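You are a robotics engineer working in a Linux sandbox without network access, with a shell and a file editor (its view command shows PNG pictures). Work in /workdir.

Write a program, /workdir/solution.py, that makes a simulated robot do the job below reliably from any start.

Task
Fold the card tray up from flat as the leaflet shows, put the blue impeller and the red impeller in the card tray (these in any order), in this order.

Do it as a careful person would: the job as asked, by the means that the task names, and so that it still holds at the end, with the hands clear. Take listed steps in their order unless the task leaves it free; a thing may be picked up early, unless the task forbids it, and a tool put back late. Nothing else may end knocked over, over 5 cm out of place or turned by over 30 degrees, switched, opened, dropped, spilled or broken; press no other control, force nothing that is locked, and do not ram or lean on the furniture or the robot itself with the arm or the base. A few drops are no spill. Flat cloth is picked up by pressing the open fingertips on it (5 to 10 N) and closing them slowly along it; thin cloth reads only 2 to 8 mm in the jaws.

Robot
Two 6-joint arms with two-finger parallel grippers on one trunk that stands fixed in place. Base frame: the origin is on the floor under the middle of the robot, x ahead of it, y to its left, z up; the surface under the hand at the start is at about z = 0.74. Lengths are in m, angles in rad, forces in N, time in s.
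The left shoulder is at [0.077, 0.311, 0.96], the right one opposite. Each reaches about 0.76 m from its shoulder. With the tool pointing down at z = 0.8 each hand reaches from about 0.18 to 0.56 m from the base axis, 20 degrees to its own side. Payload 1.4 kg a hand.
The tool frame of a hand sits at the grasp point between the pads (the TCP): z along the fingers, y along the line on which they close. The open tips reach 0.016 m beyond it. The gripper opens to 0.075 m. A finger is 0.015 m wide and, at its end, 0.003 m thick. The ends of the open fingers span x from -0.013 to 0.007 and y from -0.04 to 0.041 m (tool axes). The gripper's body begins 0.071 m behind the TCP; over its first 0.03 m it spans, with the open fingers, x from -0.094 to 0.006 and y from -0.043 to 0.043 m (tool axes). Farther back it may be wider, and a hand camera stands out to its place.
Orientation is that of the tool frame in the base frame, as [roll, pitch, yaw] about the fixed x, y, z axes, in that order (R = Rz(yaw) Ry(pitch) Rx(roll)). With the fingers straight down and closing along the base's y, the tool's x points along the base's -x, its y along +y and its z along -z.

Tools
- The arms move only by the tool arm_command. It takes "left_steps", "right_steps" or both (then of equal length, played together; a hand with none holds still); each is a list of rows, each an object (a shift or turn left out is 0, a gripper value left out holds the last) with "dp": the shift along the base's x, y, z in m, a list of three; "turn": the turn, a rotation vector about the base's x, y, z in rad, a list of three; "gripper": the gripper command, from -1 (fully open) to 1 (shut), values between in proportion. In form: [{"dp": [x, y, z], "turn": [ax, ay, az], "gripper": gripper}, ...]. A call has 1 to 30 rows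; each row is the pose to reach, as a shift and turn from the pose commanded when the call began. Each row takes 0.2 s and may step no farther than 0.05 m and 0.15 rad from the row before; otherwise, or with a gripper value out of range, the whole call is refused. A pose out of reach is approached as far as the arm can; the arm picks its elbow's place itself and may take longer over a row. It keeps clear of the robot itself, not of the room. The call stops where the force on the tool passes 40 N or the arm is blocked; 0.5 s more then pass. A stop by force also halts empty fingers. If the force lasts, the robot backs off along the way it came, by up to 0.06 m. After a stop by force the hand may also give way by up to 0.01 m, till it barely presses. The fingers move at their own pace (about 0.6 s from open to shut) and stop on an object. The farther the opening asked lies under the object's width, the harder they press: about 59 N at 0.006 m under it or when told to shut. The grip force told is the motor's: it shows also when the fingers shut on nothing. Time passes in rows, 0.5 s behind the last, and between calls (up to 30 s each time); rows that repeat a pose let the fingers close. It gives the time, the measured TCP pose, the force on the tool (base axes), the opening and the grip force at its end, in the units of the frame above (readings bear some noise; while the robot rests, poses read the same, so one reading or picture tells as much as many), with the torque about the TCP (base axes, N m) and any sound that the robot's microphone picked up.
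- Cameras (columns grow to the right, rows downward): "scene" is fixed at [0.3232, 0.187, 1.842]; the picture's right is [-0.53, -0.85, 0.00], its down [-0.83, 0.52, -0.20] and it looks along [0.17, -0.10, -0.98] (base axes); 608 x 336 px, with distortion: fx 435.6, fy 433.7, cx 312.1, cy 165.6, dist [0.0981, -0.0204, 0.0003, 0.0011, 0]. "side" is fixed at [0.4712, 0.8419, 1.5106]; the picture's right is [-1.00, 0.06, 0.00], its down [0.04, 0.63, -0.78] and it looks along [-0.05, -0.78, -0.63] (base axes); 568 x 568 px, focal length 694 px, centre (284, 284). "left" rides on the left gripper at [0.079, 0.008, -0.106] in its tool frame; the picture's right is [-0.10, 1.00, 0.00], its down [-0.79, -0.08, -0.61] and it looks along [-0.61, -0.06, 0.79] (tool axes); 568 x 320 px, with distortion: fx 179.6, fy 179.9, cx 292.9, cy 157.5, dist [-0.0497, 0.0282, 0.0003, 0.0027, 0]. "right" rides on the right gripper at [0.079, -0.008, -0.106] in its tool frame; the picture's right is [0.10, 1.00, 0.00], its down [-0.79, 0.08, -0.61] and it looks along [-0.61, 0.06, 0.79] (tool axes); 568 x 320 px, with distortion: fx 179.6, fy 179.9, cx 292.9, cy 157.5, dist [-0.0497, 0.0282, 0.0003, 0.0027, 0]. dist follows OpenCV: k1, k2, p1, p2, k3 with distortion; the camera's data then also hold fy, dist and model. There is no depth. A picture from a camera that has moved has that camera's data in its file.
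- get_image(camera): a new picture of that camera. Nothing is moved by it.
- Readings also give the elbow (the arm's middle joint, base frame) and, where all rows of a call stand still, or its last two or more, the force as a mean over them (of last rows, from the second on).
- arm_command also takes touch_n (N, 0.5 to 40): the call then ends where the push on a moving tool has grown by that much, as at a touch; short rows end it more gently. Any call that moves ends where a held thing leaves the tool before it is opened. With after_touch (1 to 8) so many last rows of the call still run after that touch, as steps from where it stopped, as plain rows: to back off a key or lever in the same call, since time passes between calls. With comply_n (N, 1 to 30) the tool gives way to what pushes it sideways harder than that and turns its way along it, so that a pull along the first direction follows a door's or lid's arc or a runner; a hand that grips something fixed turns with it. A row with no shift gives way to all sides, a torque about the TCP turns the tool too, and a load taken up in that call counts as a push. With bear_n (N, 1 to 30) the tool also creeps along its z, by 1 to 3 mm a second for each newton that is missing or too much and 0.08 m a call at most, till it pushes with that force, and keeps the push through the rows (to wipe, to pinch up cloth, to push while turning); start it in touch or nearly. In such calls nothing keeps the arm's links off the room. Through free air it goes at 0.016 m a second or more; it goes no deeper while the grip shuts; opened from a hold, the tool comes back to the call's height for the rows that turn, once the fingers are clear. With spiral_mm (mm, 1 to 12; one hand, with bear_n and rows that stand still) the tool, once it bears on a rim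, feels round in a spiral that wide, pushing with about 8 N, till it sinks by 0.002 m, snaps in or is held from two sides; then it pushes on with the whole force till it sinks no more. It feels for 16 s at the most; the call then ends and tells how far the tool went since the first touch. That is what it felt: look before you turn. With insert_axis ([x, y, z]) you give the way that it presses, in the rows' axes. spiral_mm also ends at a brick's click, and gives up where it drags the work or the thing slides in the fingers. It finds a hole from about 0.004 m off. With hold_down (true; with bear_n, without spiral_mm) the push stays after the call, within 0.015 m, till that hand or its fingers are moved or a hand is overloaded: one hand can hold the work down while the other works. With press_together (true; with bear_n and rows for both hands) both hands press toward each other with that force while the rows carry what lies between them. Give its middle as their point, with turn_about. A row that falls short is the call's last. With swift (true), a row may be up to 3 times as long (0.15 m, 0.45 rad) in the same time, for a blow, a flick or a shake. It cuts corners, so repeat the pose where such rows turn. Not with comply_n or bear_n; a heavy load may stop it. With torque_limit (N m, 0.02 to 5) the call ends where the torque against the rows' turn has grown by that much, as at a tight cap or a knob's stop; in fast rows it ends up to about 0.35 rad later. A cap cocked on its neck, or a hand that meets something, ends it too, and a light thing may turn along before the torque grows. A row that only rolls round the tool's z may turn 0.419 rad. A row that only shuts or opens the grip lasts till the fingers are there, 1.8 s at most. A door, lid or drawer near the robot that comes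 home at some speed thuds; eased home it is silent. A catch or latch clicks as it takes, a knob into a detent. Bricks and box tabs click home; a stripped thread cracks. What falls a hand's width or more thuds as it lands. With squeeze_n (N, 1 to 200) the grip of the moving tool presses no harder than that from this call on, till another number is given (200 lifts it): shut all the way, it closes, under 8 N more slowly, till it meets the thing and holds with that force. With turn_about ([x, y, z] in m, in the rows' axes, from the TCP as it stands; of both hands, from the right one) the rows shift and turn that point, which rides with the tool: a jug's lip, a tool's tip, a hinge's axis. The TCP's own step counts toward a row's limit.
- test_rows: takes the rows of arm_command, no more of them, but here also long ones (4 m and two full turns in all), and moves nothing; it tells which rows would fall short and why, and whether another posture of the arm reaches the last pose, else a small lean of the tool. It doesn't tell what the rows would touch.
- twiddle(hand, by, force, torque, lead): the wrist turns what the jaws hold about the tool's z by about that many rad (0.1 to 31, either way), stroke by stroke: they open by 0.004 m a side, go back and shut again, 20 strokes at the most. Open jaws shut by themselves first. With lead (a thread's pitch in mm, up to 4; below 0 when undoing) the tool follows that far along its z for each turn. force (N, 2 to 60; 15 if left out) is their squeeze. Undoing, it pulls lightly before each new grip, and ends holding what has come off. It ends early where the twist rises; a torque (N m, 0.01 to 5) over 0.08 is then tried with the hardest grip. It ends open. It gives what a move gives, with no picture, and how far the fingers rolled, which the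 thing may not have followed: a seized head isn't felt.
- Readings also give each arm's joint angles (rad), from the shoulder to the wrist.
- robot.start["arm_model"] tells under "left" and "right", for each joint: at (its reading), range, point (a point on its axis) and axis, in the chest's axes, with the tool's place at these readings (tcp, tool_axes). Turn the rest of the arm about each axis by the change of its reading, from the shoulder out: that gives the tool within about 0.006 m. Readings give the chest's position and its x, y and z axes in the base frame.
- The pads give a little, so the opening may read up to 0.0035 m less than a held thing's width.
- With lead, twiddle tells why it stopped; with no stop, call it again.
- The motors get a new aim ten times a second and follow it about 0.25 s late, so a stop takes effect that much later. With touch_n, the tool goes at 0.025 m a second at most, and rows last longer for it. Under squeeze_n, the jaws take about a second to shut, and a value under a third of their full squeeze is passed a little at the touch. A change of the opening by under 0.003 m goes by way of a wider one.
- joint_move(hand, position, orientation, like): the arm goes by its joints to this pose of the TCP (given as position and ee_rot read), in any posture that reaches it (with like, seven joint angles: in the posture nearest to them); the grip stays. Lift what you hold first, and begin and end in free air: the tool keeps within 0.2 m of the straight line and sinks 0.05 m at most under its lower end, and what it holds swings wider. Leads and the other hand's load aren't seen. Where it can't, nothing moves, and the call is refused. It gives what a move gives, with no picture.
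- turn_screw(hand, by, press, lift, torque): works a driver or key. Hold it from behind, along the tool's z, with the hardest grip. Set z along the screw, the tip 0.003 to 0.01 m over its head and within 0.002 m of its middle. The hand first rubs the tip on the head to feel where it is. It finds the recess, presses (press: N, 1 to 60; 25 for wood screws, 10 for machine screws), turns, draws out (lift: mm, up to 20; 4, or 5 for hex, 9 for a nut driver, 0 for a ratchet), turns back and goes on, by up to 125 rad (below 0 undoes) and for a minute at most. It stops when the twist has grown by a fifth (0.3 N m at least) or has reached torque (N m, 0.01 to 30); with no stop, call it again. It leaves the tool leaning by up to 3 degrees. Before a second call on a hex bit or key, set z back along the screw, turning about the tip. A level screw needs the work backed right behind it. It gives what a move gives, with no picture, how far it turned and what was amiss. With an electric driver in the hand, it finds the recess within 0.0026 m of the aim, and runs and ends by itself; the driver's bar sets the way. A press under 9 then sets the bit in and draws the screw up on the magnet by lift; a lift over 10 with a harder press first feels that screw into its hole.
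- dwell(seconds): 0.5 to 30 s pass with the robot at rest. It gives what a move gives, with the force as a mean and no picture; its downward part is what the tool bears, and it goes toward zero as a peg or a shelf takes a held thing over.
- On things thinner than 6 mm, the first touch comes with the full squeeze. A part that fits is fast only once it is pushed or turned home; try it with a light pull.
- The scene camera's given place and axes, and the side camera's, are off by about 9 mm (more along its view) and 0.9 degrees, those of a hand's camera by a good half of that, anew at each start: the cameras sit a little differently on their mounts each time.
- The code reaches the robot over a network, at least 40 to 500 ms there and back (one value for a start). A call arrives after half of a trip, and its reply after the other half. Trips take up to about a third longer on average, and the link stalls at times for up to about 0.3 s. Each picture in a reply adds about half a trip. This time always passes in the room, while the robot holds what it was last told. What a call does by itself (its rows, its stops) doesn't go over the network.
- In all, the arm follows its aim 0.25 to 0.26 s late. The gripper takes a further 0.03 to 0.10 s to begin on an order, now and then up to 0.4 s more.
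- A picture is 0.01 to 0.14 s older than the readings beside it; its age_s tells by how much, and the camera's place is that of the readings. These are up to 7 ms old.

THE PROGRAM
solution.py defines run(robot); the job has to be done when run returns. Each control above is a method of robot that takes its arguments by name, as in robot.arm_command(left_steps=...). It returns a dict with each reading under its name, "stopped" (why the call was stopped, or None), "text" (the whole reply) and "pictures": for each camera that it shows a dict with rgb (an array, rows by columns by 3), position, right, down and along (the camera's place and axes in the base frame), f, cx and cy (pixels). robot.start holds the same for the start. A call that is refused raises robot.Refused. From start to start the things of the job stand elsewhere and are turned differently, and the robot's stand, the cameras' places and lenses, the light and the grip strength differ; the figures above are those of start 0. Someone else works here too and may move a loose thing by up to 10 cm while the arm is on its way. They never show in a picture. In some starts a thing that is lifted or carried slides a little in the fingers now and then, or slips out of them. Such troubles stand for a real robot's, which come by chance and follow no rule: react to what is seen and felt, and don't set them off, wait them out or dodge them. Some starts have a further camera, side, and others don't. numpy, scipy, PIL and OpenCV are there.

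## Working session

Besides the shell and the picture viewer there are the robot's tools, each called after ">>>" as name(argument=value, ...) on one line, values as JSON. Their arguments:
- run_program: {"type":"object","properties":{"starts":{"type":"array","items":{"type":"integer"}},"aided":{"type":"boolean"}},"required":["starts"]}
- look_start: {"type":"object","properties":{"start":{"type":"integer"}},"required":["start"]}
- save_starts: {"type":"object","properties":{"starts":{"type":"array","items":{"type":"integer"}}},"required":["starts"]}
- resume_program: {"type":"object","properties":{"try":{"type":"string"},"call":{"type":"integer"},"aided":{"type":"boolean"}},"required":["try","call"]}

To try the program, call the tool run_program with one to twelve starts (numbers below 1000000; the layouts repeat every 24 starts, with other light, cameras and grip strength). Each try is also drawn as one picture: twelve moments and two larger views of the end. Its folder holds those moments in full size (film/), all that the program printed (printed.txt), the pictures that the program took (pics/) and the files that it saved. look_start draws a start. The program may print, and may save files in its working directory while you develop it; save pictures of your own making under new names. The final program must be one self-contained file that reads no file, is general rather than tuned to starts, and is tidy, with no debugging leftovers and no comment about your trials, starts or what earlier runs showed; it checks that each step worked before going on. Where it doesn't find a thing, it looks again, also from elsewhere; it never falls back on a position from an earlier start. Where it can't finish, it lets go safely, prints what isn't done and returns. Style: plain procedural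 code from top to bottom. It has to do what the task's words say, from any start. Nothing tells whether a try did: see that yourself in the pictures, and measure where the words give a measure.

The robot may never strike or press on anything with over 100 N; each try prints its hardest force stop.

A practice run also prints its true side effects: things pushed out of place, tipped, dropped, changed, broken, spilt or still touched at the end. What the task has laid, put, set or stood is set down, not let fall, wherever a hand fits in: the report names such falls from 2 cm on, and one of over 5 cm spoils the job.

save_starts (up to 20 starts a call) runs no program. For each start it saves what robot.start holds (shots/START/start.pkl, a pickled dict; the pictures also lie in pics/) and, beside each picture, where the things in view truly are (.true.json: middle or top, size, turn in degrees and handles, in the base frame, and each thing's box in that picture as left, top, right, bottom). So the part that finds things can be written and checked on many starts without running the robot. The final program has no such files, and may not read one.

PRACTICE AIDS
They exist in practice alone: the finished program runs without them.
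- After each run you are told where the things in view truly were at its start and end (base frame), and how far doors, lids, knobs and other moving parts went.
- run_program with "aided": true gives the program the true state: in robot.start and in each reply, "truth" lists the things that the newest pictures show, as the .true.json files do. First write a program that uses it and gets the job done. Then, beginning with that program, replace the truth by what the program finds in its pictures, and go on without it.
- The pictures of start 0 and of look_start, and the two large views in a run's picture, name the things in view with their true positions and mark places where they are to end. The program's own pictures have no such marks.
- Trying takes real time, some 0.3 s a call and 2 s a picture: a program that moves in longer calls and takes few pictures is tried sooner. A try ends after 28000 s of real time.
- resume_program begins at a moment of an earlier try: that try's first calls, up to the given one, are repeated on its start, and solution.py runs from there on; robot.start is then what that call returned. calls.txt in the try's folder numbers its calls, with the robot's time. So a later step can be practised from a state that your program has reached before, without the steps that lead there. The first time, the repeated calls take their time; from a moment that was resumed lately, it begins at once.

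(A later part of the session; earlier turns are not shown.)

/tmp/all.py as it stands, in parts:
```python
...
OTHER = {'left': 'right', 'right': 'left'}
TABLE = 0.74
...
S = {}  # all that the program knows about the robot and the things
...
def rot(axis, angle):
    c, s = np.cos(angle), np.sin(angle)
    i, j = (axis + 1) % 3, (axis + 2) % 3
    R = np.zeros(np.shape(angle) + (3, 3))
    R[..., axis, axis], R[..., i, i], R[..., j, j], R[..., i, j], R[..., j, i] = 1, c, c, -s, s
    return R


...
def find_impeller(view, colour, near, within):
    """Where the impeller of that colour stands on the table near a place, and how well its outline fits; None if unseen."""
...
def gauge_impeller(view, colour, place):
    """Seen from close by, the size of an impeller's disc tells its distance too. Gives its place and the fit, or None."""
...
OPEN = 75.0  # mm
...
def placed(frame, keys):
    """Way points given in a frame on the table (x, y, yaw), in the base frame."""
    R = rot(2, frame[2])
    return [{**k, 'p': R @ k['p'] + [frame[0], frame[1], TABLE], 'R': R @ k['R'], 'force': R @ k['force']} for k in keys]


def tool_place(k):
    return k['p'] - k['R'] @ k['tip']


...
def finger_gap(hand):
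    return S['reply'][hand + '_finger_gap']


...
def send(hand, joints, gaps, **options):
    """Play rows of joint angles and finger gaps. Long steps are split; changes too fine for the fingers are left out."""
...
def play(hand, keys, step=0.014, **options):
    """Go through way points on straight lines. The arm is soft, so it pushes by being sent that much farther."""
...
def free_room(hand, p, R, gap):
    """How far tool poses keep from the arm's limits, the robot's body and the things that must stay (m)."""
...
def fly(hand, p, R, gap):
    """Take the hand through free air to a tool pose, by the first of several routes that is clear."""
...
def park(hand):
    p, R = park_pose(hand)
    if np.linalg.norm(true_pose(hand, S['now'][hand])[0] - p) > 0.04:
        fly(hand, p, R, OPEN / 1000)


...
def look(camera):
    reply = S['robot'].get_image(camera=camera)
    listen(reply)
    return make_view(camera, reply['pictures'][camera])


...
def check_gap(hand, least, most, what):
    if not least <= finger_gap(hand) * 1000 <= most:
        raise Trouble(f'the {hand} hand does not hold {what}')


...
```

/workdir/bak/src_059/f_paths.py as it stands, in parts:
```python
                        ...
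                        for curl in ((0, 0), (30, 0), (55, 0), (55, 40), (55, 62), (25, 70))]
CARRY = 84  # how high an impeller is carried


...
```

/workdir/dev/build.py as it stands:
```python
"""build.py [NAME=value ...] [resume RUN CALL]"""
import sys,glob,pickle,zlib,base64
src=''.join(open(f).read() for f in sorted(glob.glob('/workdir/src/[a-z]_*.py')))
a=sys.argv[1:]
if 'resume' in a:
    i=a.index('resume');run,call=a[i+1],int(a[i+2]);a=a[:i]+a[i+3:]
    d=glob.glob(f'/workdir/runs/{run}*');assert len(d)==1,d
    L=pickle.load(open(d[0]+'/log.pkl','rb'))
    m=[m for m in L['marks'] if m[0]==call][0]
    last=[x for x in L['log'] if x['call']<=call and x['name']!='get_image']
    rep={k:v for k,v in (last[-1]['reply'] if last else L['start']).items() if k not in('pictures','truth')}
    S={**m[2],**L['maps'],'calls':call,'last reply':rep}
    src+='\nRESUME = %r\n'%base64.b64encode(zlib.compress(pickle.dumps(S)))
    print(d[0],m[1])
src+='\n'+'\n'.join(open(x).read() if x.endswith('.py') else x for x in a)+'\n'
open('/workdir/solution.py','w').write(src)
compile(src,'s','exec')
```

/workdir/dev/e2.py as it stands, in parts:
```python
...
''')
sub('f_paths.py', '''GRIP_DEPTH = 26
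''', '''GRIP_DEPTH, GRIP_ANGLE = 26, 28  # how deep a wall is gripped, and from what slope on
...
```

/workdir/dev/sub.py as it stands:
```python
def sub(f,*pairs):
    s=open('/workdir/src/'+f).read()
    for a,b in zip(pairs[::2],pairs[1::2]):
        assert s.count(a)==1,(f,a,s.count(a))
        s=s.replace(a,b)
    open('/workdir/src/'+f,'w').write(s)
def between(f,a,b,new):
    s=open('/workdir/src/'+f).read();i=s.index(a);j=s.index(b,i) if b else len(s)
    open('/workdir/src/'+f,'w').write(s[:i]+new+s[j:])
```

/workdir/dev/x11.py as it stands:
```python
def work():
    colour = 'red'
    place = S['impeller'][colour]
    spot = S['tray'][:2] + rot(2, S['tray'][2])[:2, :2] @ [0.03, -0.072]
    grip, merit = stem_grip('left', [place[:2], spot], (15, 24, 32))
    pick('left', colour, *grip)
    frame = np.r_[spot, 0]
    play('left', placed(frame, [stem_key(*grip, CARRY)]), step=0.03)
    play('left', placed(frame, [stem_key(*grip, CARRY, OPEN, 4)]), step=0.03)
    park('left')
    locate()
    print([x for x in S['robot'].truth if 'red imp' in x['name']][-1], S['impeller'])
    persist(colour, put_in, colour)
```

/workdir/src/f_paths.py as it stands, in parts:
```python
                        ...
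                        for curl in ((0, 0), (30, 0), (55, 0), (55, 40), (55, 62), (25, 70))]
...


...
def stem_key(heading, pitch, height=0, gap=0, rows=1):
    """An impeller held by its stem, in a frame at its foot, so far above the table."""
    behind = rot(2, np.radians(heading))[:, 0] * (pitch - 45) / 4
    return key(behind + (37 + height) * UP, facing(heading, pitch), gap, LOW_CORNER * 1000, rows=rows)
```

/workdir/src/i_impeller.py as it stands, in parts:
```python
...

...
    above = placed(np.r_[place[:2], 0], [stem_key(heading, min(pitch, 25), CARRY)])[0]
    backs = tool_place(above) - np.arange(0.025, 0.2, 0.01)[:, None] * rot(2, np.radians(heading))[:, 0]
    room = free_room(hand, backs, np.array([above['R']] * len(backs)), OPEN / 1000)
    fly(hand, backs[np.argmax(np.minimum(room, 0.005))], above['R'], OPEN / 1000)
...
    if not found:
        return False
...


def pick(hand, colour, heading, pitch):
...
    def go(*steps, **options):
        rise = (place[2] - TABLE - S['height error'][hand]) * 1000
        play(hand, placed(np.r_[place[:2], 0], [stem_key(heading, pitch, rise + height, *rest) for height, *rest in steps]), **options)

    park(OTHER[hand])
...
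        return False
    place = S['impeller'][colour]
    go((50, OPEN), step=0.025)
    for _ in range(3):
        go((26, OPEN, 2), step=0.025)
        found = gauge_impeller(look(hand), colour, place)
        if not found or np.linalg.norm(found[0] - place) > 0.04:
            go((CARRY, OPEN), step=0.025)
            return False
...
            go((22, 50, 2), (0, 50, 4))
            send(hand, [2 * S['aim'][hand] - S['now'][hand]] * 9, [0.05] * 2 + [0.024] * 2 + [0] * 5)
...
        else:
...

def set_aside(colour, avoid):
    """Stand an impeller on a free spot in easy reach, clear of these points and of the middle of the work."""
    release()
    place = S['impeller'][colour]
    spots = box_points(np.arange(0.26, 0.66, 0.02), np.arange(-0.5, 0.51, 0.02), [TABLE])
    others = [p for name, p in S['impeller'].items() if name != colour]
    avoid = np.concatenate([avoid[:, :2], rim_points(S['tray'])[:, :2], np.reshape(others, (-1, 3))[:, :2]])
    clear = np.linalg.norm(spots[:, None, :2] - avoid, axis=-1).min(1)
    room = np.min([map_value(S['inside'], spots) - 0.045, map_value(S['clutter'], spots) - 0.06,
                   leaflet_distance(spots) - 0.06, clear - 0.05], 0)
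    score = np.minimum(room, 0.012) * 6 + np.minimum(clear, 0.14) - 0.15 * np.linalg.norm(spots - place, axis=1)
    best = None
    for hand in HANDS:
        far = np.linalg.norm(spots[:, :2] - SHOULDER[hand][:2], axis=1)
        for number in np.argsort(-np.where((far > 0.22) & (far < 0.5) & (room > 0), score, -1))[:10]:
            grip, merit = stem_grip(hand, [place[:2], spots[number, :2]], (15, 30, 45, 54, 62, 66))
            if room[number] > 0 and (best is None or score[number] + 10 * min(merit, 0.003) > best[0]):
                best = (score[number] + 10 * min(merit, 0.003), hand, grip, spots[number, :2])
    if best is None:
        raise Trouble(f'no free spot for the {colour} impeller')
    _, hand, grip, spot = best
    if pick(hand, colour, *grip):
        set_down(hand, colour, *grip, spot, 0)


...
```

```bash
cd /workdir; sed 's/ @.*//' runs/061_start18/trace.txt | sed -n 14,34p | cut -c1-120; cd dev; cat > e4.py <<'EOF'
from sub import *
between('i_impeller.py', 'def pick(', 'def set_aside(', '''def view_impeller(hand, colour, heading, pitch):
    """Look at an impeller from above and behind; True if it is still where it was last seen."""
    place = S['impeller'].pop(colour)
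    above = placed(np.r_[place[:2], 0], [stem_key(heading, min(pitch, 25), CARRY)])[0]
    backs = tool_place(above) - np.arange(0.025, 0.2, 0.01)[:, None] * rot(2, np.radians(heading))[:, 0]
    room = free_room(hand, backs, np.array([above['R']] * len(backs)), OPEN / 1000)
    fly(hand, backs[np.argmax(np.minimum(room, 0.005))], above['R'], OPEN / 1000)
    view = look(hand)
    found = find_impeller(view, colour, place, 0.15)
    if not found:
        return False
    gauged = gauge_impeller(view, colour, found[0])
    perched = gauged and gauged[1] > 0.85 and gauged[0][2] > TABLE + 0.035
    S['impeller'][colour] = gauged[0] if perched else found[0]
    return np.linalg.norm((S['impeller'][colour] - place)[:2]) < 0.03


def pick(hand, colour, heading, pitch):
    """Lift an impeller by its stem, or round its body if it has fallen over; False if it is not where it was last seen."""
    def go(*steps, **options):
        rise = (place[2] - TABLE - S['height error'][hand]) * 1000
        play(hand, placed(np.r_[place[:2], 0], [stem_key(heading, pitch, rise + height, *rest) for height, *rest in steps]), **options)

    park(OTHER[hand])
    if not view_impeller(hand, colour, heading, pitch):
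        return False
    place = S['impeller'][colour]
    go((50, OPEN), step=0.025)
    for _ in range(3):
        go((26, OPEN, 2), step=0.025)
        found = gauge_impeller(look(hand), colour, place)
        if not found or np.linalg.norm(found[0] - place) > 0.04:
            go((CARRY, OPEN), step=0.025)
            return False
        place = np.r_[found[0][:2], S['impeller'][colour][2] + np.clip(found[0][2] - S['impeller'][colour][2], -0.015, 0.015)]
        if found[1] > 0.82:
            go((22, 50, 2), (0, 50, 4))
            send(hand, [2 * S['aim'][hand] - S['now'][hand]] * 9, [0.05] * 2 + [0.024] * 2 + [0] * 5)
            held = 0.006 < finger_gap(hand) < 0.014
        else:
            place[2] = TABLE
            go((26, OPEN, 2), (-BODY_GRIP, OPEN, 6), (-BODY_GRIP, 0, 6), squeeze_n=30)
            held = finger_gap(hand) > 0.014
        if held:
            go((10, 0, 2), (CARRY + 1000 * min(TABLE - S['impeller'][colour][2] + 0.02, 0), 0), step=0.02)
            break
        go((0, OPEN, 3), squeeze_n=200)
    check_gap(hand, 6, 70, f'the {colour} impeller')
    return True


def set_down(hand, colour, heading, pitch, place, height):
    frame = np.r_[place, 0]
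    play(hand, placed(frame, [stem_key(heading, pitch, CARRY)]), step=0.03)
    check_gap(hand, 6, 70, f'the {colour} impeller')
    height, gap = height - BODY_GRIP * (finger_gap(hand) > 0.014), np.clip(1000 * finger_gap(hand) + 12, 32, OPEN)
    play(hand, placed(frame, [stem_key(heading, pitch, height + 14), stem_key(heading, pitch, height - 2, rows=4)]), step=0.02)
    check_gap(hand, 6, 70, f'the {colour} impeller')
    play(hand, placed(frame, [stem_key(heading, pitch, height - 2, gap, 3), stem_key(heading, pitch, CARRY, gap)]), step=0.02)
    S['impeller'][colour] = np.r_[place, TABLE]


''')
sub('f_paths.py', '''CARRY = 84  # how high an impeller is carried
''', '''CARRY, BODY_GRIP = 84, 26  # how high an impeller is carried, and how far below the stem's grip one on its side is held
''')
EOF
python3 e4.py; cd ..; python3 dev/build.py dev/x11.py resume 059_start18 331
```

```text
#346 t674 impeller red (array([ 0.457, -0.023,  0.74 ]), np.float64(0.5950054288816504))
#346 t674 ==== -> False
#346 t674 ==== STEP red
#347 t679 fly left
#348 t683 fly right
#349 t683 impeller red (array([0.453, 0.073, 0.74 ]), np.float64(0.5583224115334207))
#349 t683 ==== -> False
#349 t683 ==== STEP red
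#350 t688 fly right
#351 t692 fly left
#352 t692 impeller red (array([ 0.458, -0.037,  0.74 ]), np.float64(0.5907626208378088))
#352 t692 ==== -> False
#352 t692 ==== STEP red
#353 t696 fly left
#354 t700 fly right
#355 t700 impeller red (array([0.453, 0.077, 0.74 ]), np.float64(0.5468483816013628))
#355 t700 ==== -> False
#355 t700 ==== STEP red
#356 t705 fly right
#357 t709 fly left
#358 t709 impeller red (array([ 0.458, -0.037,  0.74 ]), np.float64(0.5997842502696872))
/workdir/runs/059_start18 red
```

>>> resume_program(try="059_start18", call=331, aided=true)

```text
start 18: the program ran to its end; ended at 727 s after 42 calls; force stops 0; side effects: none; picture: runs/062_start18/film.png
truly, at the start (base frame, m): card tray middle [0.465, -0.081, 0.741], turned -101.0 degrees; blue impeller middle [0.463, -0.419, 0.763], turned 83.0 degrees; card tray inside top [0.469, -0.082, 0.743], turned -101.0 degrees; red impeller middle [0.602, 0.221, 0.763], turned -93.0 degrees; card tray right inner wall middle [0.427, -0.269, 0.741], turned to 0.0 degrees (shut 90.0, open 0.0); card tray right wall top middle [0.434, -0.237, 0.741], turned to 0.0 degrees (shut 90.0, open 0.0); card tray right front ear middle [0.354, -0.183, 0.741], turned to 0.0 degrees (shut 90.0, open 0.0); card tray left inner wall middle [0.503, 0.107, 0.741], turned to 0.0 degrees (shut 90.0, open 0.0); card tray right outer wall middle [0.44, -0.206, 0.741], turned to 0.0 degrees (shut 90.0, open 0.0); card tray left front ear middle [0.402, 0.057, 0.741], turned to 0.0 degrees (shut 90.0, open 0.0)
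truly, at the end (base frame, m): card tray middle [0.363, -0.01, 0.741], turned -88.0 degrees; blue impeller middle [0.361, -0.049, 0.766], turned 76.0 degrees; card tray inside top [0.367, -0.01, 0.743], turned -88.0 degrees; red impeller middle [0.321, 0.04, 0.769], turned 75.0 degrees; card tray right wall top middle [0.367, -0.105, 0.8], turned to 80.6 degrees (shut 90.0, open 0.0); card tray right front ear middle [0.331, -0.106, 0.771], turned to 89.5 degrees (shut 90.0, open 0.0); card tray right outer wall middle [0.367, -0.108, 0.771], turned to 89.6 degrees (shut 90.0, open 0.0)
truly, parts that move: card tray right inner wall turns from 90 (shut) to 0 (open) degrees: 0 at the start, 0 to 98.6 on the way, 98.6 at the end; card tray right wall top turns from 90 (shut) to 0 (open) degrees: 0 at the start, 0 to 80.6 on the way, 80.6 at the end; card tray right front ear turns from 90 (shut) to 0 (open) degrees: 0 at the start, 0 to 89.5 on the way, 89.5 at the end; card tray left inner wall turns from 90 (shut) to 0 (open) degrees: 0 at the start, 0 to 99 on the way, 99 at the end; card tray right outer wall turns from 90 (shut) to 0 (open) degrees: 0 at the start, 0 to 89.6 on the way, 89.6 at the end; card tray left front ear turns from 90 (shut) to 0 (open) degrees: 0 at the start, 0 to 89.5 on the way, 89.5 at the end; card tray left back ear turns from 90 (shut) to 0 (open) degrees: 89.5 at the start, 89.5 to 89.5 on the way, 89.5 at the end; card tray left wall top turns from 90 (shut) to 0 (open) degrees: 80.2 at the start, 80.2 to 80.2 on the way, 80.2 at the end
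{'name': 'red impeller', 'centre': [0.488, 0.023, 0.758], 'size': [0.056, 0.056, 0.047], 'yaw': -85.0, 'tilt': 125, 'foot_top_z': [0.721, 0.795]} {'blue': array([ 0.363, -0.058,  0.74 ]), 'red': array([0.481, 0.018, 0.74 ])}
t 726 11 {('wall', 3): 7, ('prise', 1): 3, ('prise', 3): 2, 'blue': 3, 'red': 4}
```

```bash
cd /workdir; sed 's/ @.*//' runs/062_start18/trace.txt | sed -n 10,60p | cut -c1-130; ls runs/062_start18/pics | grep png | tail -18 | tr '\n' ' '
```

```text
#341 t664 l work to [ 32 -67 121] err [ 0  3 -2] F [0 0 1] gap 74.6/0
#342 t668 fly left
#344 t668 LOOK q0.80 [0 2 1] {} | true
#344 t668 ==== STEP red
#345 t674 fly right
#346 t674 close look red (array([-10., -10.,  19.]), 0.86)
#347 t676 r go to [  41 -116   88] err [0 1 0] F [ 0  0 -1] gap 74.5/0
#348 t678 r go to [  41 -116   64] err [0 1 0] F [0 0 0] gap 74.5/0
#349 t678 close look red (array([-11., -10.,  20.]), 0.89)
#350 t680 r go to [  31 -105   53] err [-1  0 -2] F [0 0 0] gap 50.4/0
#351 t684 settled [-2. -1. -5.] gap 0.0
#352 t685 r go to [  31 -105   53] err [-2  2 -6] F [0 1 2] gap 74.7/0
#353 t686 r go to [  31 -105   79] err [-4  3 -7] F [0 1 3] gap 74.7/0
#354 t686 close look red (array([79., 15., -3.]), 0.74)
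#355 t689 r go to [  31 -105  137] err [-2  1 -2] F [0 0 0] gap 74.7/0
#355 t689 ==== -> False
#355 t689 ==== STEP red
#356 t690 fly right
#357 t690 impeller red (array([0.556, 0.036, 0.74 ]), np.float64(0.6572302983932671))
#357 t690 close look red (array([ 3.,  2., -1.]), 0.7)
#357 t690 ==== -> False
#357 t690 ==== STEP red
#358 t695 fly right
#359 t699 fly left
#360 t699 impeller red (array([0.546, 0.013, 0.74 ]), np.float64(0.6843076923076923))
#360 t699 close look red (array([ 13., -13., -22.]), 0.73)
#361 t702 l go to [  29 -181   87] err [ 0 -1 -1] F [ 0 -1 -1] gap 74.6/0
#362 t703 l go to [  29 -181   63] err [0 1 0] F [0 0 1] gap 74.6/0
#363 t703 close look red (array([ 11.,  -9., -11.]), 0.76)
#364 t710 l go to [  20 -191   11] err [-4 -7  2] F [1 2 2] gap 16.3/27
#365 t712 l go to [  20 -191  121] err [ 5  5 -5] F [0 0 2] gap 15.0/30
#367 t712 LOOK q0.81 [1 2 1] {} | true
#368 t716 l set_down to [ 38   3 121] err [ 2  4 -2] F [0 0 1] gap 15.0/30
#369 t719 l set_down to [38  3 12] err [0 2 5] F [-1 -1 -4] gap 14.7/30
#370 t722 l set_down to [ 38   3 121] err [0 0 2] F [0 0 0] gap 31.7/0
#370 t722 set down ('left', 'red', np.float64(-34.40205685522645), 32, array([0.363, 0.017]), 3)
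#371 t726 fly left
#373 t726 LOOK q0.80 [1 0 1] {} | true
#373 t726 impeller red (array([0.331, 0.045, 0.74 ]), np.float64(0.6550976138828634))
#373 t726 ==== -> True
#373 t726 end; wall 128 s, cpu 2 s 03:36:14
379_side.png 381_left.png 384_left.png 391_scene.png 392_side.png 394_right.png 397_right.png 402_right.png 405_right.png 408_left.png 411_left.png 415_scene.png 416_side.png 421_scene.png 422_side.png 
```

View /workdir/runs/062_start18/film.png

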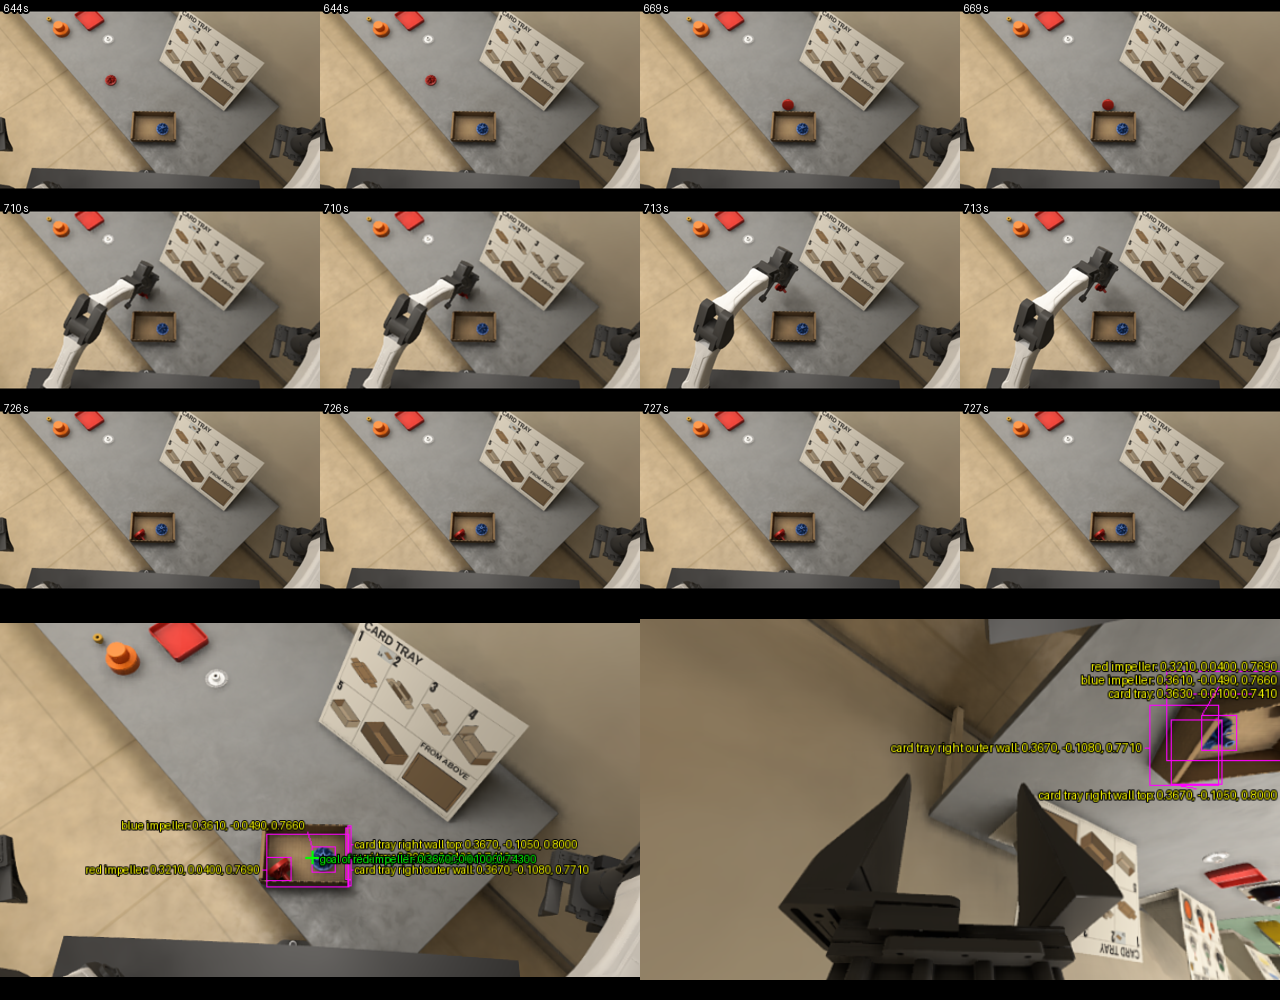

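```bash
cd /workdir/dev; cat > e5.py <<'EOF'
from sub import *
between('i_impeller.py', 'def pick(', 'def set_aside(', '''def pick(hand, colour, heading, pitch):
    """Lift an impeller by its stem, or round its body if it has fallen over; False if it is not where it was last seen."""
    def go(*steps, **options):
        rise = (place[2] - TABLE - S['height error'][hand]) * 1000
        play(hand, placed(np.r_[place[:2], 0], [stem_key(heading, pitch, rise + height, *rest) for height, *rest in steps]), **options)

    park(OTHER[hand])
    if not view_impeller(hand, colour, heading, pitch):
        return False
    place, foot = S['impeller'][colour], S['impeller'][colour][2]
    go((50, OPEN), step=0.025)
    for attempt in range(3):
        go((26, OPEN, 2), step=0.025, squeeze_n=200)
        found = gauge_impeller(look(hand), colour, place)
        if not found or np.linalg.norm((found[0] - place)[:2]) > 0.04:
            go((CARRY, OPEN), step=0.025)
            return False
        place, match = found
        S['upright'] = match > 0.82 and abs(place[2] - foot) < 0.015
        if S['upright']:
            go((22, 50, 2), (0, 50, 4))
            send(hand, [2 * S['aim'][hand] - S['now'][hand]] * 9, [0.05] * 2 + [0.024] * 2 + [0] * 5)
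        else:
            place[2] = foot
            go((26, OPEN, 2), (-BODY_GRIP, OPEN, 6), (-BODY_GRIP, 0, 6), squeeze_n=30)
        if 0.006 < finger_gap(hand) < (0.014 if S['upright'] else 0.07):
            go((10, 0, 2), (CARRY - 1000 * (foot - TABLE), 0), step=0.02)
            break
        go((0 if S['upright'] else -BODY_GRIP, OPEN, 3))
    check_gap(hand, 6, 70, f'the {colour} impeller')
    return True


def set_down(hand, colour, heading, pitch, place, height):
    """Carry the held impeller to a place and let it go when it has come to rest at that height."""
    def go(*steps, step=0.02):
        play(hand, placed(np.r_[place, 0], [stem_key(heading, pitch, *each) for each in steps]), step=step)

    height, gap = height - (0 if S['upright'] else BODY_GRIP), np.clip(1000 * finger_gap(hand) + 12, 32, OPEN)
    go((CARRY,), step=0.03)
    check_gap(hand, 6, 70, f'the {colour} impeller')
    go((height + 14,), (height - 2, 0, 4))
    go((height - 2, gap, 3), (CARRY, gap))
    S['impeller'][colour] = np.r_[place, TABLE]


''')
sub('i_impeller.py', 'for attempt in range(3):', 'for _ in range(3):')
EOF
python3 e5.py; cd ..; grep -h "close look" runs/059*/trace.txt | sed 's/.*array(\[//; s/\]),//; s/)//' | awk '{printf "%s/%s ", $3,$4}'; python3 dev/build.py dev/x11.py resume 059_start18 331
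```

```text
-7./0.93 -3./0.96 -2./0.95 -2./0.94 -3./0.95 -3./0.94 -1./0.95 -5./0.94 1./0.95 -8./0.93 2./0.94 -7./0.94 -9./0.94 -3./0.95 -1./0.94 -4./0.94 -8./0.94 1./0.95 -6./0.95 -5./0.95 3./0.94 -1./0.95 -9./0.94 -2./0.95 -1./0.94 -0./0.95 -6./0.93 1./0.94 -6./0.94 /workdir/runs/059_start18 red
```

>>> resume_program(try="059_start18", call=331, aided=true)

```text
start 18: the program ran to its end; ended at 725 s after 39 calls; force stops 0; side effects: none; picture: runs/063_start18/film.png
truly, at the start (base frame, m): card tray middle [0.465, -0.081, 0.741], turned -101.0 degrees; blue impeller middle [0.463, -0.419, 0.763], turned 83.0 degrees; card tray inside top [0.469, -0.082, 0.743], turned -101.0 degrees; red impeller middle [0.602, 0.221, 0.763], turned -93.0 degrees; card tray right inner wall middle [0.427, -0.269, 0.741], turned to 0.0 degrees (shut 90.0, open 0.0); card tray right wall top middle [0.434, -0.237, 0.741], turned to 0.0 degrees (shut 90.0, open 0.0); card tray right front ear middle [0.354, -0.183, 0.741], turned to 0.0 degrees (shut 90.0, open 0.0); card tray left inner wall middle [0.503, 0.107, 0.741], turned to 0.0 degrees (shut 90.0, open 0.0); card tray right outer wall middle [0.44, -0.206, 0.741], turned to 0.0 degrees (shut 90.0, open 0.0); card tray left front ear middle [0.402, 0.057, 0.741], turned to 0.0 degrees (shut 90.0, open 0.0)
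truly, at the end (base frame, m): card tray middle [0.359, -0.018, 0.741], turned -88.0 degrees; blue impeller middle [0.359, -0.057, 0.766], turned 76.0 degrees; card tray inside top [0.363, -0.018, 0.743], turned -88.0 degrees; red impeller middle [0.374, 0.024, 0.761], turned -136.0 degrees; card tray right wall top middle [0.363, -0.113, 0.8], turned to 80.6 degrees (shut 90.0, open 0.0); card tray right front ear middle [0.328, -0.115, 0.771], turned to 89.5 degrees (shut 90.0, open 0.0); card tray right outer wall middle [0.363, -0.117, 0.771], turned to 89.6 degrees (shut 90.0, open 0.0); card tray right inner wall middle [0.363, -0.11, 0.772], turned to 98.6 degrees (shut 90.0, open 0.0)
truly, parts that move: card tray right inner wall turns from 90 (shut) to 0 (open) degrees: 0 at the start, 0 to 98.6 on the way, 98.6 at the end; card tray right wall top turns from 90 (shut) to 0 (open) degrees: 0 at the start, 0 to 80.6 on the way, 80.6 at the end; card tray right front ear turns from 90 (shut) to 0 (open) degrees: 0 at the start, 0 to 89.5 on the way, 89.5 at the end; card tray left inner wall turns from 90 (shut) to 0 (open) degrees: 0 at the start, 0 to 99 on the way, 99 at the end; card tray right outer wall turns from 90 (shut) to 0 (open) degrees: 0 at the start, 0 to 89.6 on the way, 89.6 at the end; card tray left front ear turns from 90 (shut) to 0 (open) degrees: 0 at the start, 0 to 89.5 on the way, 89.5 at the end; card tray left back ear turns from 90 (shut) to 0 (open) degrees: 89.5 at the start, 89.5 to 89.5 on the way, 89.5 at the end; card tray left wall top turns from 90 (shut) to 0 (open) degrees: 80.2 at the start, 80.2 to 80.2 on the way, 80.2 at the end
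{'name': 'red impeller', 'centre': [0.502, 0.026, 0.758], 'size': [0.056, 0.056, 0.047], 'yaw': -84.0, 'tilt': 125, 'foot_top_z': [0.72, 0.797]} {'blue': array([ 0.363, -0.058,  0.74 ]), 'red': array([0.495, 0.022, 0.74 ])}
t 724 11 {('wall', 3): 7, ('prise', 1): 3, ('prise', 3): 2, 'blue': 3, 'red': 3}
```

```bash
cd /workdir; cat src/b_card.py
```

```text
# ---------------------------------------------------------------- the card and the cameras
# The sides of the tray are numbered 0 to 3; 0 and 2 are its ends. In the frame
# of a side, n points out of the tray and t along that side. The tray's state
# is one vector: x, y and yaw, then the angle of each crease.

WALL = {1: 3, 3: 4}
EAR = {(0, 1): 5, (0, -1): 6, (2, 1): 7, (2, -1): 8}  # by end, and by the sign of t
OUTER, TOP, INNER = {0: 9, 2: 10}, {0: 11, 2: 12}, {0: 13, 2: 14}
HALF_WIDTH, WALL_HEIGHT, EAR_CREASE = 61.5, 58.0, 94.9  # mm
OUTER_CREASE, TOP_CREASE, INNER_CREASE, FLAP_END = 98.2, 156.4, 163.1, 219.0


def flap_creases(end):
    return [OUTER[end], TOP[end], INNER[end]]


def side_axes(side):
    return rot(2, side * np.pi / 2)


def card_panels():
    """For each panel: its parent, a point and the axis of its crease, and its flat outline."""
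    def panel(parent, side, outline):
        corners = np.c_[outline, np.zeros(len(outline))] @ side_axes(side).T / 1000
        return parent, corners[0], side_axes(side) @ [0, -1, 0], corners

    def strip(n0, t0, n1, t1):
        return [(n0, -t0), (n1, -t1), (n1, t1), (n0, t0)]

    panels = {2: panel(None, 0, strip(-OUTER_CREASE, HALF_WIDTH, OUTER_CREASE, HALF_WIDTH))}
    for side, index in WALL.items():
        panels[index] = panel(2, side, strip(HALF_WIDTH, EAR_CREASE, HALF_WIDTH + WALL_HEIGHT, EAR_CREASE))
    ear = np.array([(EAR_CREASE, 63.5), (152.5, 64.5), (152.5, 101), (127.5, 115.2), (EAR_CREASE, 117.7)])
    for (end, sign), index in EAR.items():
        panels[index] = panel(WALL[(end + sign) % 4], end, (ear * [1, sign])[::sign])
    for end in (0, 2):
        panels[OUTER[end]] = panel(2, end, strip(OUTER_CREASE, 62.7, TOP_CREASE, 62.7))
        panels[TOP[end]] = panel(OUTER[end], end, strip(TOP_CREASE, 59.3, INNER_CREASE, 59.1))
        panels[INNER[end]] = panel(TOP[end], end, strip(INNER_CREASE, 59.1, FLAP_END, 55.7))
    return panels


def card_rim():
    """Points along the panels' edges: panel, flat place, outward normal, and whether it is a cut edge."""
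    rim = []
    for index, (_, _, _, corners) in PANELS.items():
        for edge, (a, b) in enumerate(zip(corners, np.roll(corners, -1, 0))):
            count = int(np.linalg.norm(b - a) / 0.006)
            for point in np.linspace(a, b, count + 2)[1:-1]:
                tab = abs(point[0]) > 0.218 and 0.017 < abs(point[1]) < 0.047
                cut = index != 2 and edge < len(corners) - 1 and not (index in WALL.values() and edge != 1)
                if not tab:
                    rim.append((index, point, unit(np.cross(b - a, UP)), cut))
    return [np.array(column) for column in zip(*rim)]


PANELS = card_panels()
RIM_PANEL, RIM_POINT, RIM_NORMAL, RIM_CUT = card_rim()


def panel_frames(tray):
    R, p = np.zeros((15, 3, 3)), np.zeros((15, 3))
    for index, (parent, point, axis, _) in PANELS.items():
        if parent is None:
            R[index], p[index] = rot(2, tray[2]), (tray[0], tray[1], TABLE + 0.0015)
        else:
            R[index] = R[parent] @ rot(int(abs(axis[1]) > 0.5), axis.sum() * tray[index])
            p[index] = p[parent] + (R[parent] - R[index]) @ point
    return R, p


def rim_points(tray, flat=RIM_POINT, panel=RIM_PANEL):
    R, p = panel_frames(tray)
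    return apply(R[panel], flat) + p[panel]


def first_hit(tray, eye, points):
    """Where the rays from the eye first meet the card, as a share of the way to the points."""
    R, p = panel_frames(tray)
    first = np.full(len(points), np.inf)
    for index, (_, _, _, corners) in PANELS.items():
        start, way = (eye - p[index]) @ R[index], (points - eye) @ R[index]
        share = -start[2] / np.where(abs(way[:, 2]) < 1e-9, 1e-9, way[:, 2])
        normals = unit(np.cross(np.roll(corners, -1, 0) - corners, UP))
        inside = ((start + way * share[:, None]) @ normals.T < (corners * normals).sum(1) + 0.0012).all(1)
        first = np.where(inside & (share > 0), np.minimum(first, share), first)
    return first


def project(view, points):
    local = (points - view['p']) @ view['R']
    depth = np.maximum(local[..., 2], 1e-3)
    x, y = local[..., 0] / depth, local[..., 1] / depth
    k1, k2, p1, p2, k3 = view['dist']
    r2 = np.minimum(x * x + y * y, 4)
    gain = 1 + r2 * (k1 + r2 * (k2 + r2 * k3))
    return np.stack([x * gain + 2 * p1 * x * y + p2 * (r2 + 2 * x * x),
                     y * gain + p1 * (r2 + 2 * y * y) + 2 * p2 * x * y], -1) * view['f'] + view['c']


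def sample(image, pixels, outside=0.0):
    return map_coordinates(image, [pixels[..., 1], pixels[..., 0]], order=1, cval=outside)


def shifted(view, change):
    return {**view, 'p': view['p'] + change[:3], 'R': turn(change[3:6]) @ view['R']}


def camera_pose(hand, q, error):
    p, R = true_pose(hand, q, error)
    place, axes = S['mount'][hand]
    return p + R @ (place + error[9:12]), R @ turn(error[12:15]) @ axes


def picture_pose(picture):
    axes = np.array([picture['right'], picture['down'], picture['along']]).T
    return np.array(picture['position'], float), Rotation.from_matrix(axes).as_matrix()


def paint_hull(mask, view, points, value=0):
    points = points[(points - view['p']) @ view['R'][:, 2] > 0.01]
    if len(points) > 2:
        cv2.fillConvexPoly(mask, cv2.convexHull(np.clip(project(view, points), -5000, 5000).astype(np.int32)), value)


def box_points(xs, ys, zs):
    return np.array(list(itertools.product(xs, ys, zs)), float)


def unhidden(view, camera):
    """Mask of the pixels that the robot does not cover."""
    mask = np.ones(view['rgb'].shape[:2], np.uint8)
    for hand in HANDS:
        p, R = true_pose(hand, S['now'][hand])
        y = finger_gap(hand) * 500
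        for sign in (1, -1):
            finger = np.r_[box_points((-9, 8), (y - 2, y + 5), [18]), box_points((-60, 9), (y - 2, y + 25), [-55])]
            paint_hull(mask, view, p + finger * [1, sign, 1] @ R.T / 1000)
        paint_hull(mask, view, p + box_points((-97, 9), (-52, 52), (-55, -135)) @ R.T / 1000)
        if hand != camera:
            middles, radii = arm_balls(hand, S['now'][hand], 0)
            for middle, radius in zip(middles[8:], radii[8:]):
                paint_hull(mask, view, middle + 1.25 * radius * unit(box_points(*[(-1, 0, 1)] * 3)))
    if camera not in HANDS:
        paint_hull(mask, view, box_points((-0.16, 0.16), (-0.41, 0.41), (0.76, 0.83)))
    return cv2.erode(mask, np.ones((7, 7), np.uint8), borderValue=0).astype(np.float32)


def make_view(camera, picture):
    """A picture with the camera's corrected pose and the colour planes used below."""
    p, R = picture_pose(picture)
    view = {'p': p, 'R': R, 'rgb': np.asarray(picture['rgb']), 'c': np.array([picture['cx'], picture['cy']]),
            'f': np.array([picture['f'], picture.get('fy', picture['f'])]), 'dist': picture.get('dist', [0] * 5)}
    if camera in HANDS:
        place, axes = S['mount'][camera]
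        view['q'] = solve(camera, p - R @ axes.T @ place, R @ axes.T)[0]
        view['p'], view['R'] = camera_pose(camera, view['q'], S['error'][camera])
    else:
        view = shifted(view, S['error'][camera])
    view['log'] = np.log(cv2.GaussianBlur(view['rgb'].astype(np.float32), (0, 0), 0.6) + 6)
    view['tan'] = view['log'][..., 0] - view['log'][..., 2]
    view['free'] = unhidden(view, camera)
    return view


def contour(view, tray):
    """The card's visible edges: rim index, flat place, way outward, and whether the table lies behind."""
    R, p = panel_frames(tray)
    R, p = R[RIM_PANEL], p[RIM_PANEL]
    normal, face = apply(R, RIM_NORMAL), R[:, :, 2]
    ray = apply(R, RIM_POINT) + p - view['p']
    out = unit(np.cross(np.cross(normal, face), ray))
    out *= np.sign((out * normal).sum(1))[:, None]
    flat = RIM_POINT + 0.0015 * np.sign((out * face).sum(1))[:, None] * UP
    points = apply(R, flat) + p
    far = np.linalg.norm(ray, axis=1)
    reach = np.maximum(0.005, 2.5 * far / view['f'][0])[:, None]
    behind = first_hit(tray, view['p'], points + out * reach)
    seen = (np.minimum(behind, first_hit(tray, view['p'], points + out * 0.002)) > 1 - 0.004 / far)
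    seen &= ray @ view['R'][:, 2] > 0.03
    return np.flatnonzero(seen), flat[seen], out[seen], np.isinf(behind[seen])


def profiles(view, plane, points, out, offsets):
    """Values across the edges at these pixel offsets, with the edges' pixels and normals."""
    pixels = project(view, points)
    along = unit(project(view, points + 0.001 * unit(np.cross(out, points - view['p']))) - pixels)
    normal = along[:, ::-1] * [1, -1]
    normal *= np.sign(((project(view, points + 0.001 * out) - pixels) * normal).sum(1))[:, None]
    spots = pixels[:, None] + normal[:, None] * offsets[:, None]
    values = sum(sample(plane, spots + step * along[:, None]) for step in (-1, 0, 1)) / 3
    return values, sample(view['free'], spots) > 0.99, pixels, normal


def search_tray(view, tray, xs, ys, yaws):
    """The pose on this grid at which the card's outline has most tan inside and least outside."""
    index, flat, out, bare = contour(view, tray)
    points = rim_points(tray, flat, RIM_PANEL[index])[bare][::3] - [tray[0], tray[1], 0]
    out = out[bare][::3] * 0.013
    tan = cv2.GaussianBlur(view['tan'], (0, 0), 0.004 * view['f'][0] / (view['p'][2] - TABLE))
    places = box_points(xs, ys, [0])
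    best = (-np.inf, tray[:3])
    for yaw in yaws:
        spin = rot(2, yaw - tray[2]).T
        inner, outer = (project(view, places[:, None] + (points + sign * out) @ spin) for sign in (-1, 1))
        weight = sample(view['free'], inner) * sample(view['free'], outer)
        score = (np.clip(sample(tan, inner) - sample(tan, outer), -0.25, 0.25) * weight).mean(1)
        if score.max() > best[0]:
            best = (score.max(), np.r_[places[score.argmax(), :2], yaw])
    return np.r_[best[1], tray[3:]]


def match_edges(view, tray, width):
    """Look for the card's outline within so many pixels of where it is expected.

    Gives the rim's flat places and panels, the pixels found and the edges' normals, and how many were expected."""
    index, flat, out, bare = contour(view, tray)
    flat, panel, out = flat[bare], RIM_PANEL[index][bare], out[bare]
    offsets = np.arange(-width - 2, width + 2.1, 0.5)
    tan, clear, pixels, normal = profiles(view, view['tan'], rim_points(tray, flat, panel), out, offsets)
    expected = clear[:, abs(offsets) <= 3].all(1)
    drop = (tan[:, :-4] - tan[:, 4:]) * (clear[:, :-4] & clear[:, 4:])
    offsets, rows = offsets[2:-2], np.arange(len(drop))
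    peak = np.clip(np.argmax(drop * np.exp(-0.5 * (offsets / width)**2), 1), 1, len(offsets) - 2)
    a, b, c = drop[rows, peak - 1], drop[rows, peak], drop[rows, peak + 1]
    found = offsets[peak] + 0.25 * np.clip((a - c) / np.minimum(a - 2 * b + c, -1e-6), -2, 2)
    good = expected & (b > 0.07)
    return flat[good], panel[good], (pixels + normal * found[:, None])[good], normal[good], expected.sum()


def fit_outline(views, tray, spread, widths=(14, 10, 7, 5, 3, 3)):
    """Fit the tray's state and the cameras' pose, each within its spread, to the card's outline.

    Gives the state, the cameras' change, the information on that change, and
    the share of the expected outline that was found."""
    def misfit(x):
        R, p = panel_frames(x[:15])
        return np.concatenate([((project(shifted(view, x[15:]), apply(R[panel], flat) + p[panel]) - target) * normal).sum(1)
                               for view, (flat, panel, target, normal, _) in zip(views, edges)])

    free = np.flatnonzero(spread > 0)
    start = np.r_[tray, np.zeros(6)]
    x = start.copy()
    for width in widths:
        edges = [match_edges(shifted(view, x[15:]), x[:15], width) for view in views]
        miss = misfit(x)
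        if len(miss) < 20:
            return tray, np.zeros(6), np.zeros((6, 6)), 0.0
        J = np.stack([(misfit(x + 1e-5 * np.eye(21)[j]) - miss) / 1e-5 for j in free], 1)
        for _ in range(3):
            weight = 1 / (1 + (miss / max(0.6, width / 5))**2)
            information = J.T @ (J * weight[:, None])
            x[free] -= np.linalg.solve(information + np.diag(spread[free]**-2.0),
                                       J.T @ (weight * miss) + (x - start)[free] / spread[free]**2)
            miss = misfit(x)
    return x[:15], x[15:], information[-6:, -6:], (abs(miss) < 1.3).sum() / max(sum(edge[4] for edge in edges), 60)


def beyond(crease):
    """The panels that turn with a crease."""
    return [crease] + [other for child, panel in PANELS.items() if panel[0] == crease for other in beyond(child)]


def edge_evidence(view, tray, panels):
    """How plainly the cut edges of these panels show in the picture: summed evidence, and the number of points."""
    rim, flat, out, bare = contour(view, tray)
    own = np.isin(RIM_PANEL[rim], panels) & (RIM_CUT[rim] | bare)
    points, offsets = rim_points(tray, flat[own], RIM_PANEL[rim][own]), np.arange(-2.0, 2.1)
    tan, clear, _, _ = profiles(view, view['tan'], points, out[own], offsets)
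    light = profiles(view, view['log'][..., 1], points, out[own], offsets)[0]
    edge = np.where(bare[own], (tan[:, :3] - tan[:, 2:]).max(1), abs(light[:, :3] - light[:, 2:]).max(1))
    clear = clear.all(1)
    return (np.clip(edge, 0, 0.2) - 0.06)[clear].sum(), clear.sum()


def scan_creases(views, trays, creases, choices):
    """Of these choices (degrees), the angles of the creases that suit the pictures best; each has its own state of the tray."""
    scores = []
    for angles in choices:
        evidence = np.zeros(2)
        for view, tray in zip(views, trays):
            trial = tray.copy()
            trial[creases] = np.radians(angles)
            evidence += edge_evidence(view, trial, beyond(np.min(creases)))
        scores.append(evidence[0] / (evidence[1] + 15) - 0.015 * np.mean(abs(trial - trays[0])[creases]))
    return np.radians(choices[int(np.argmax(scores))])
```

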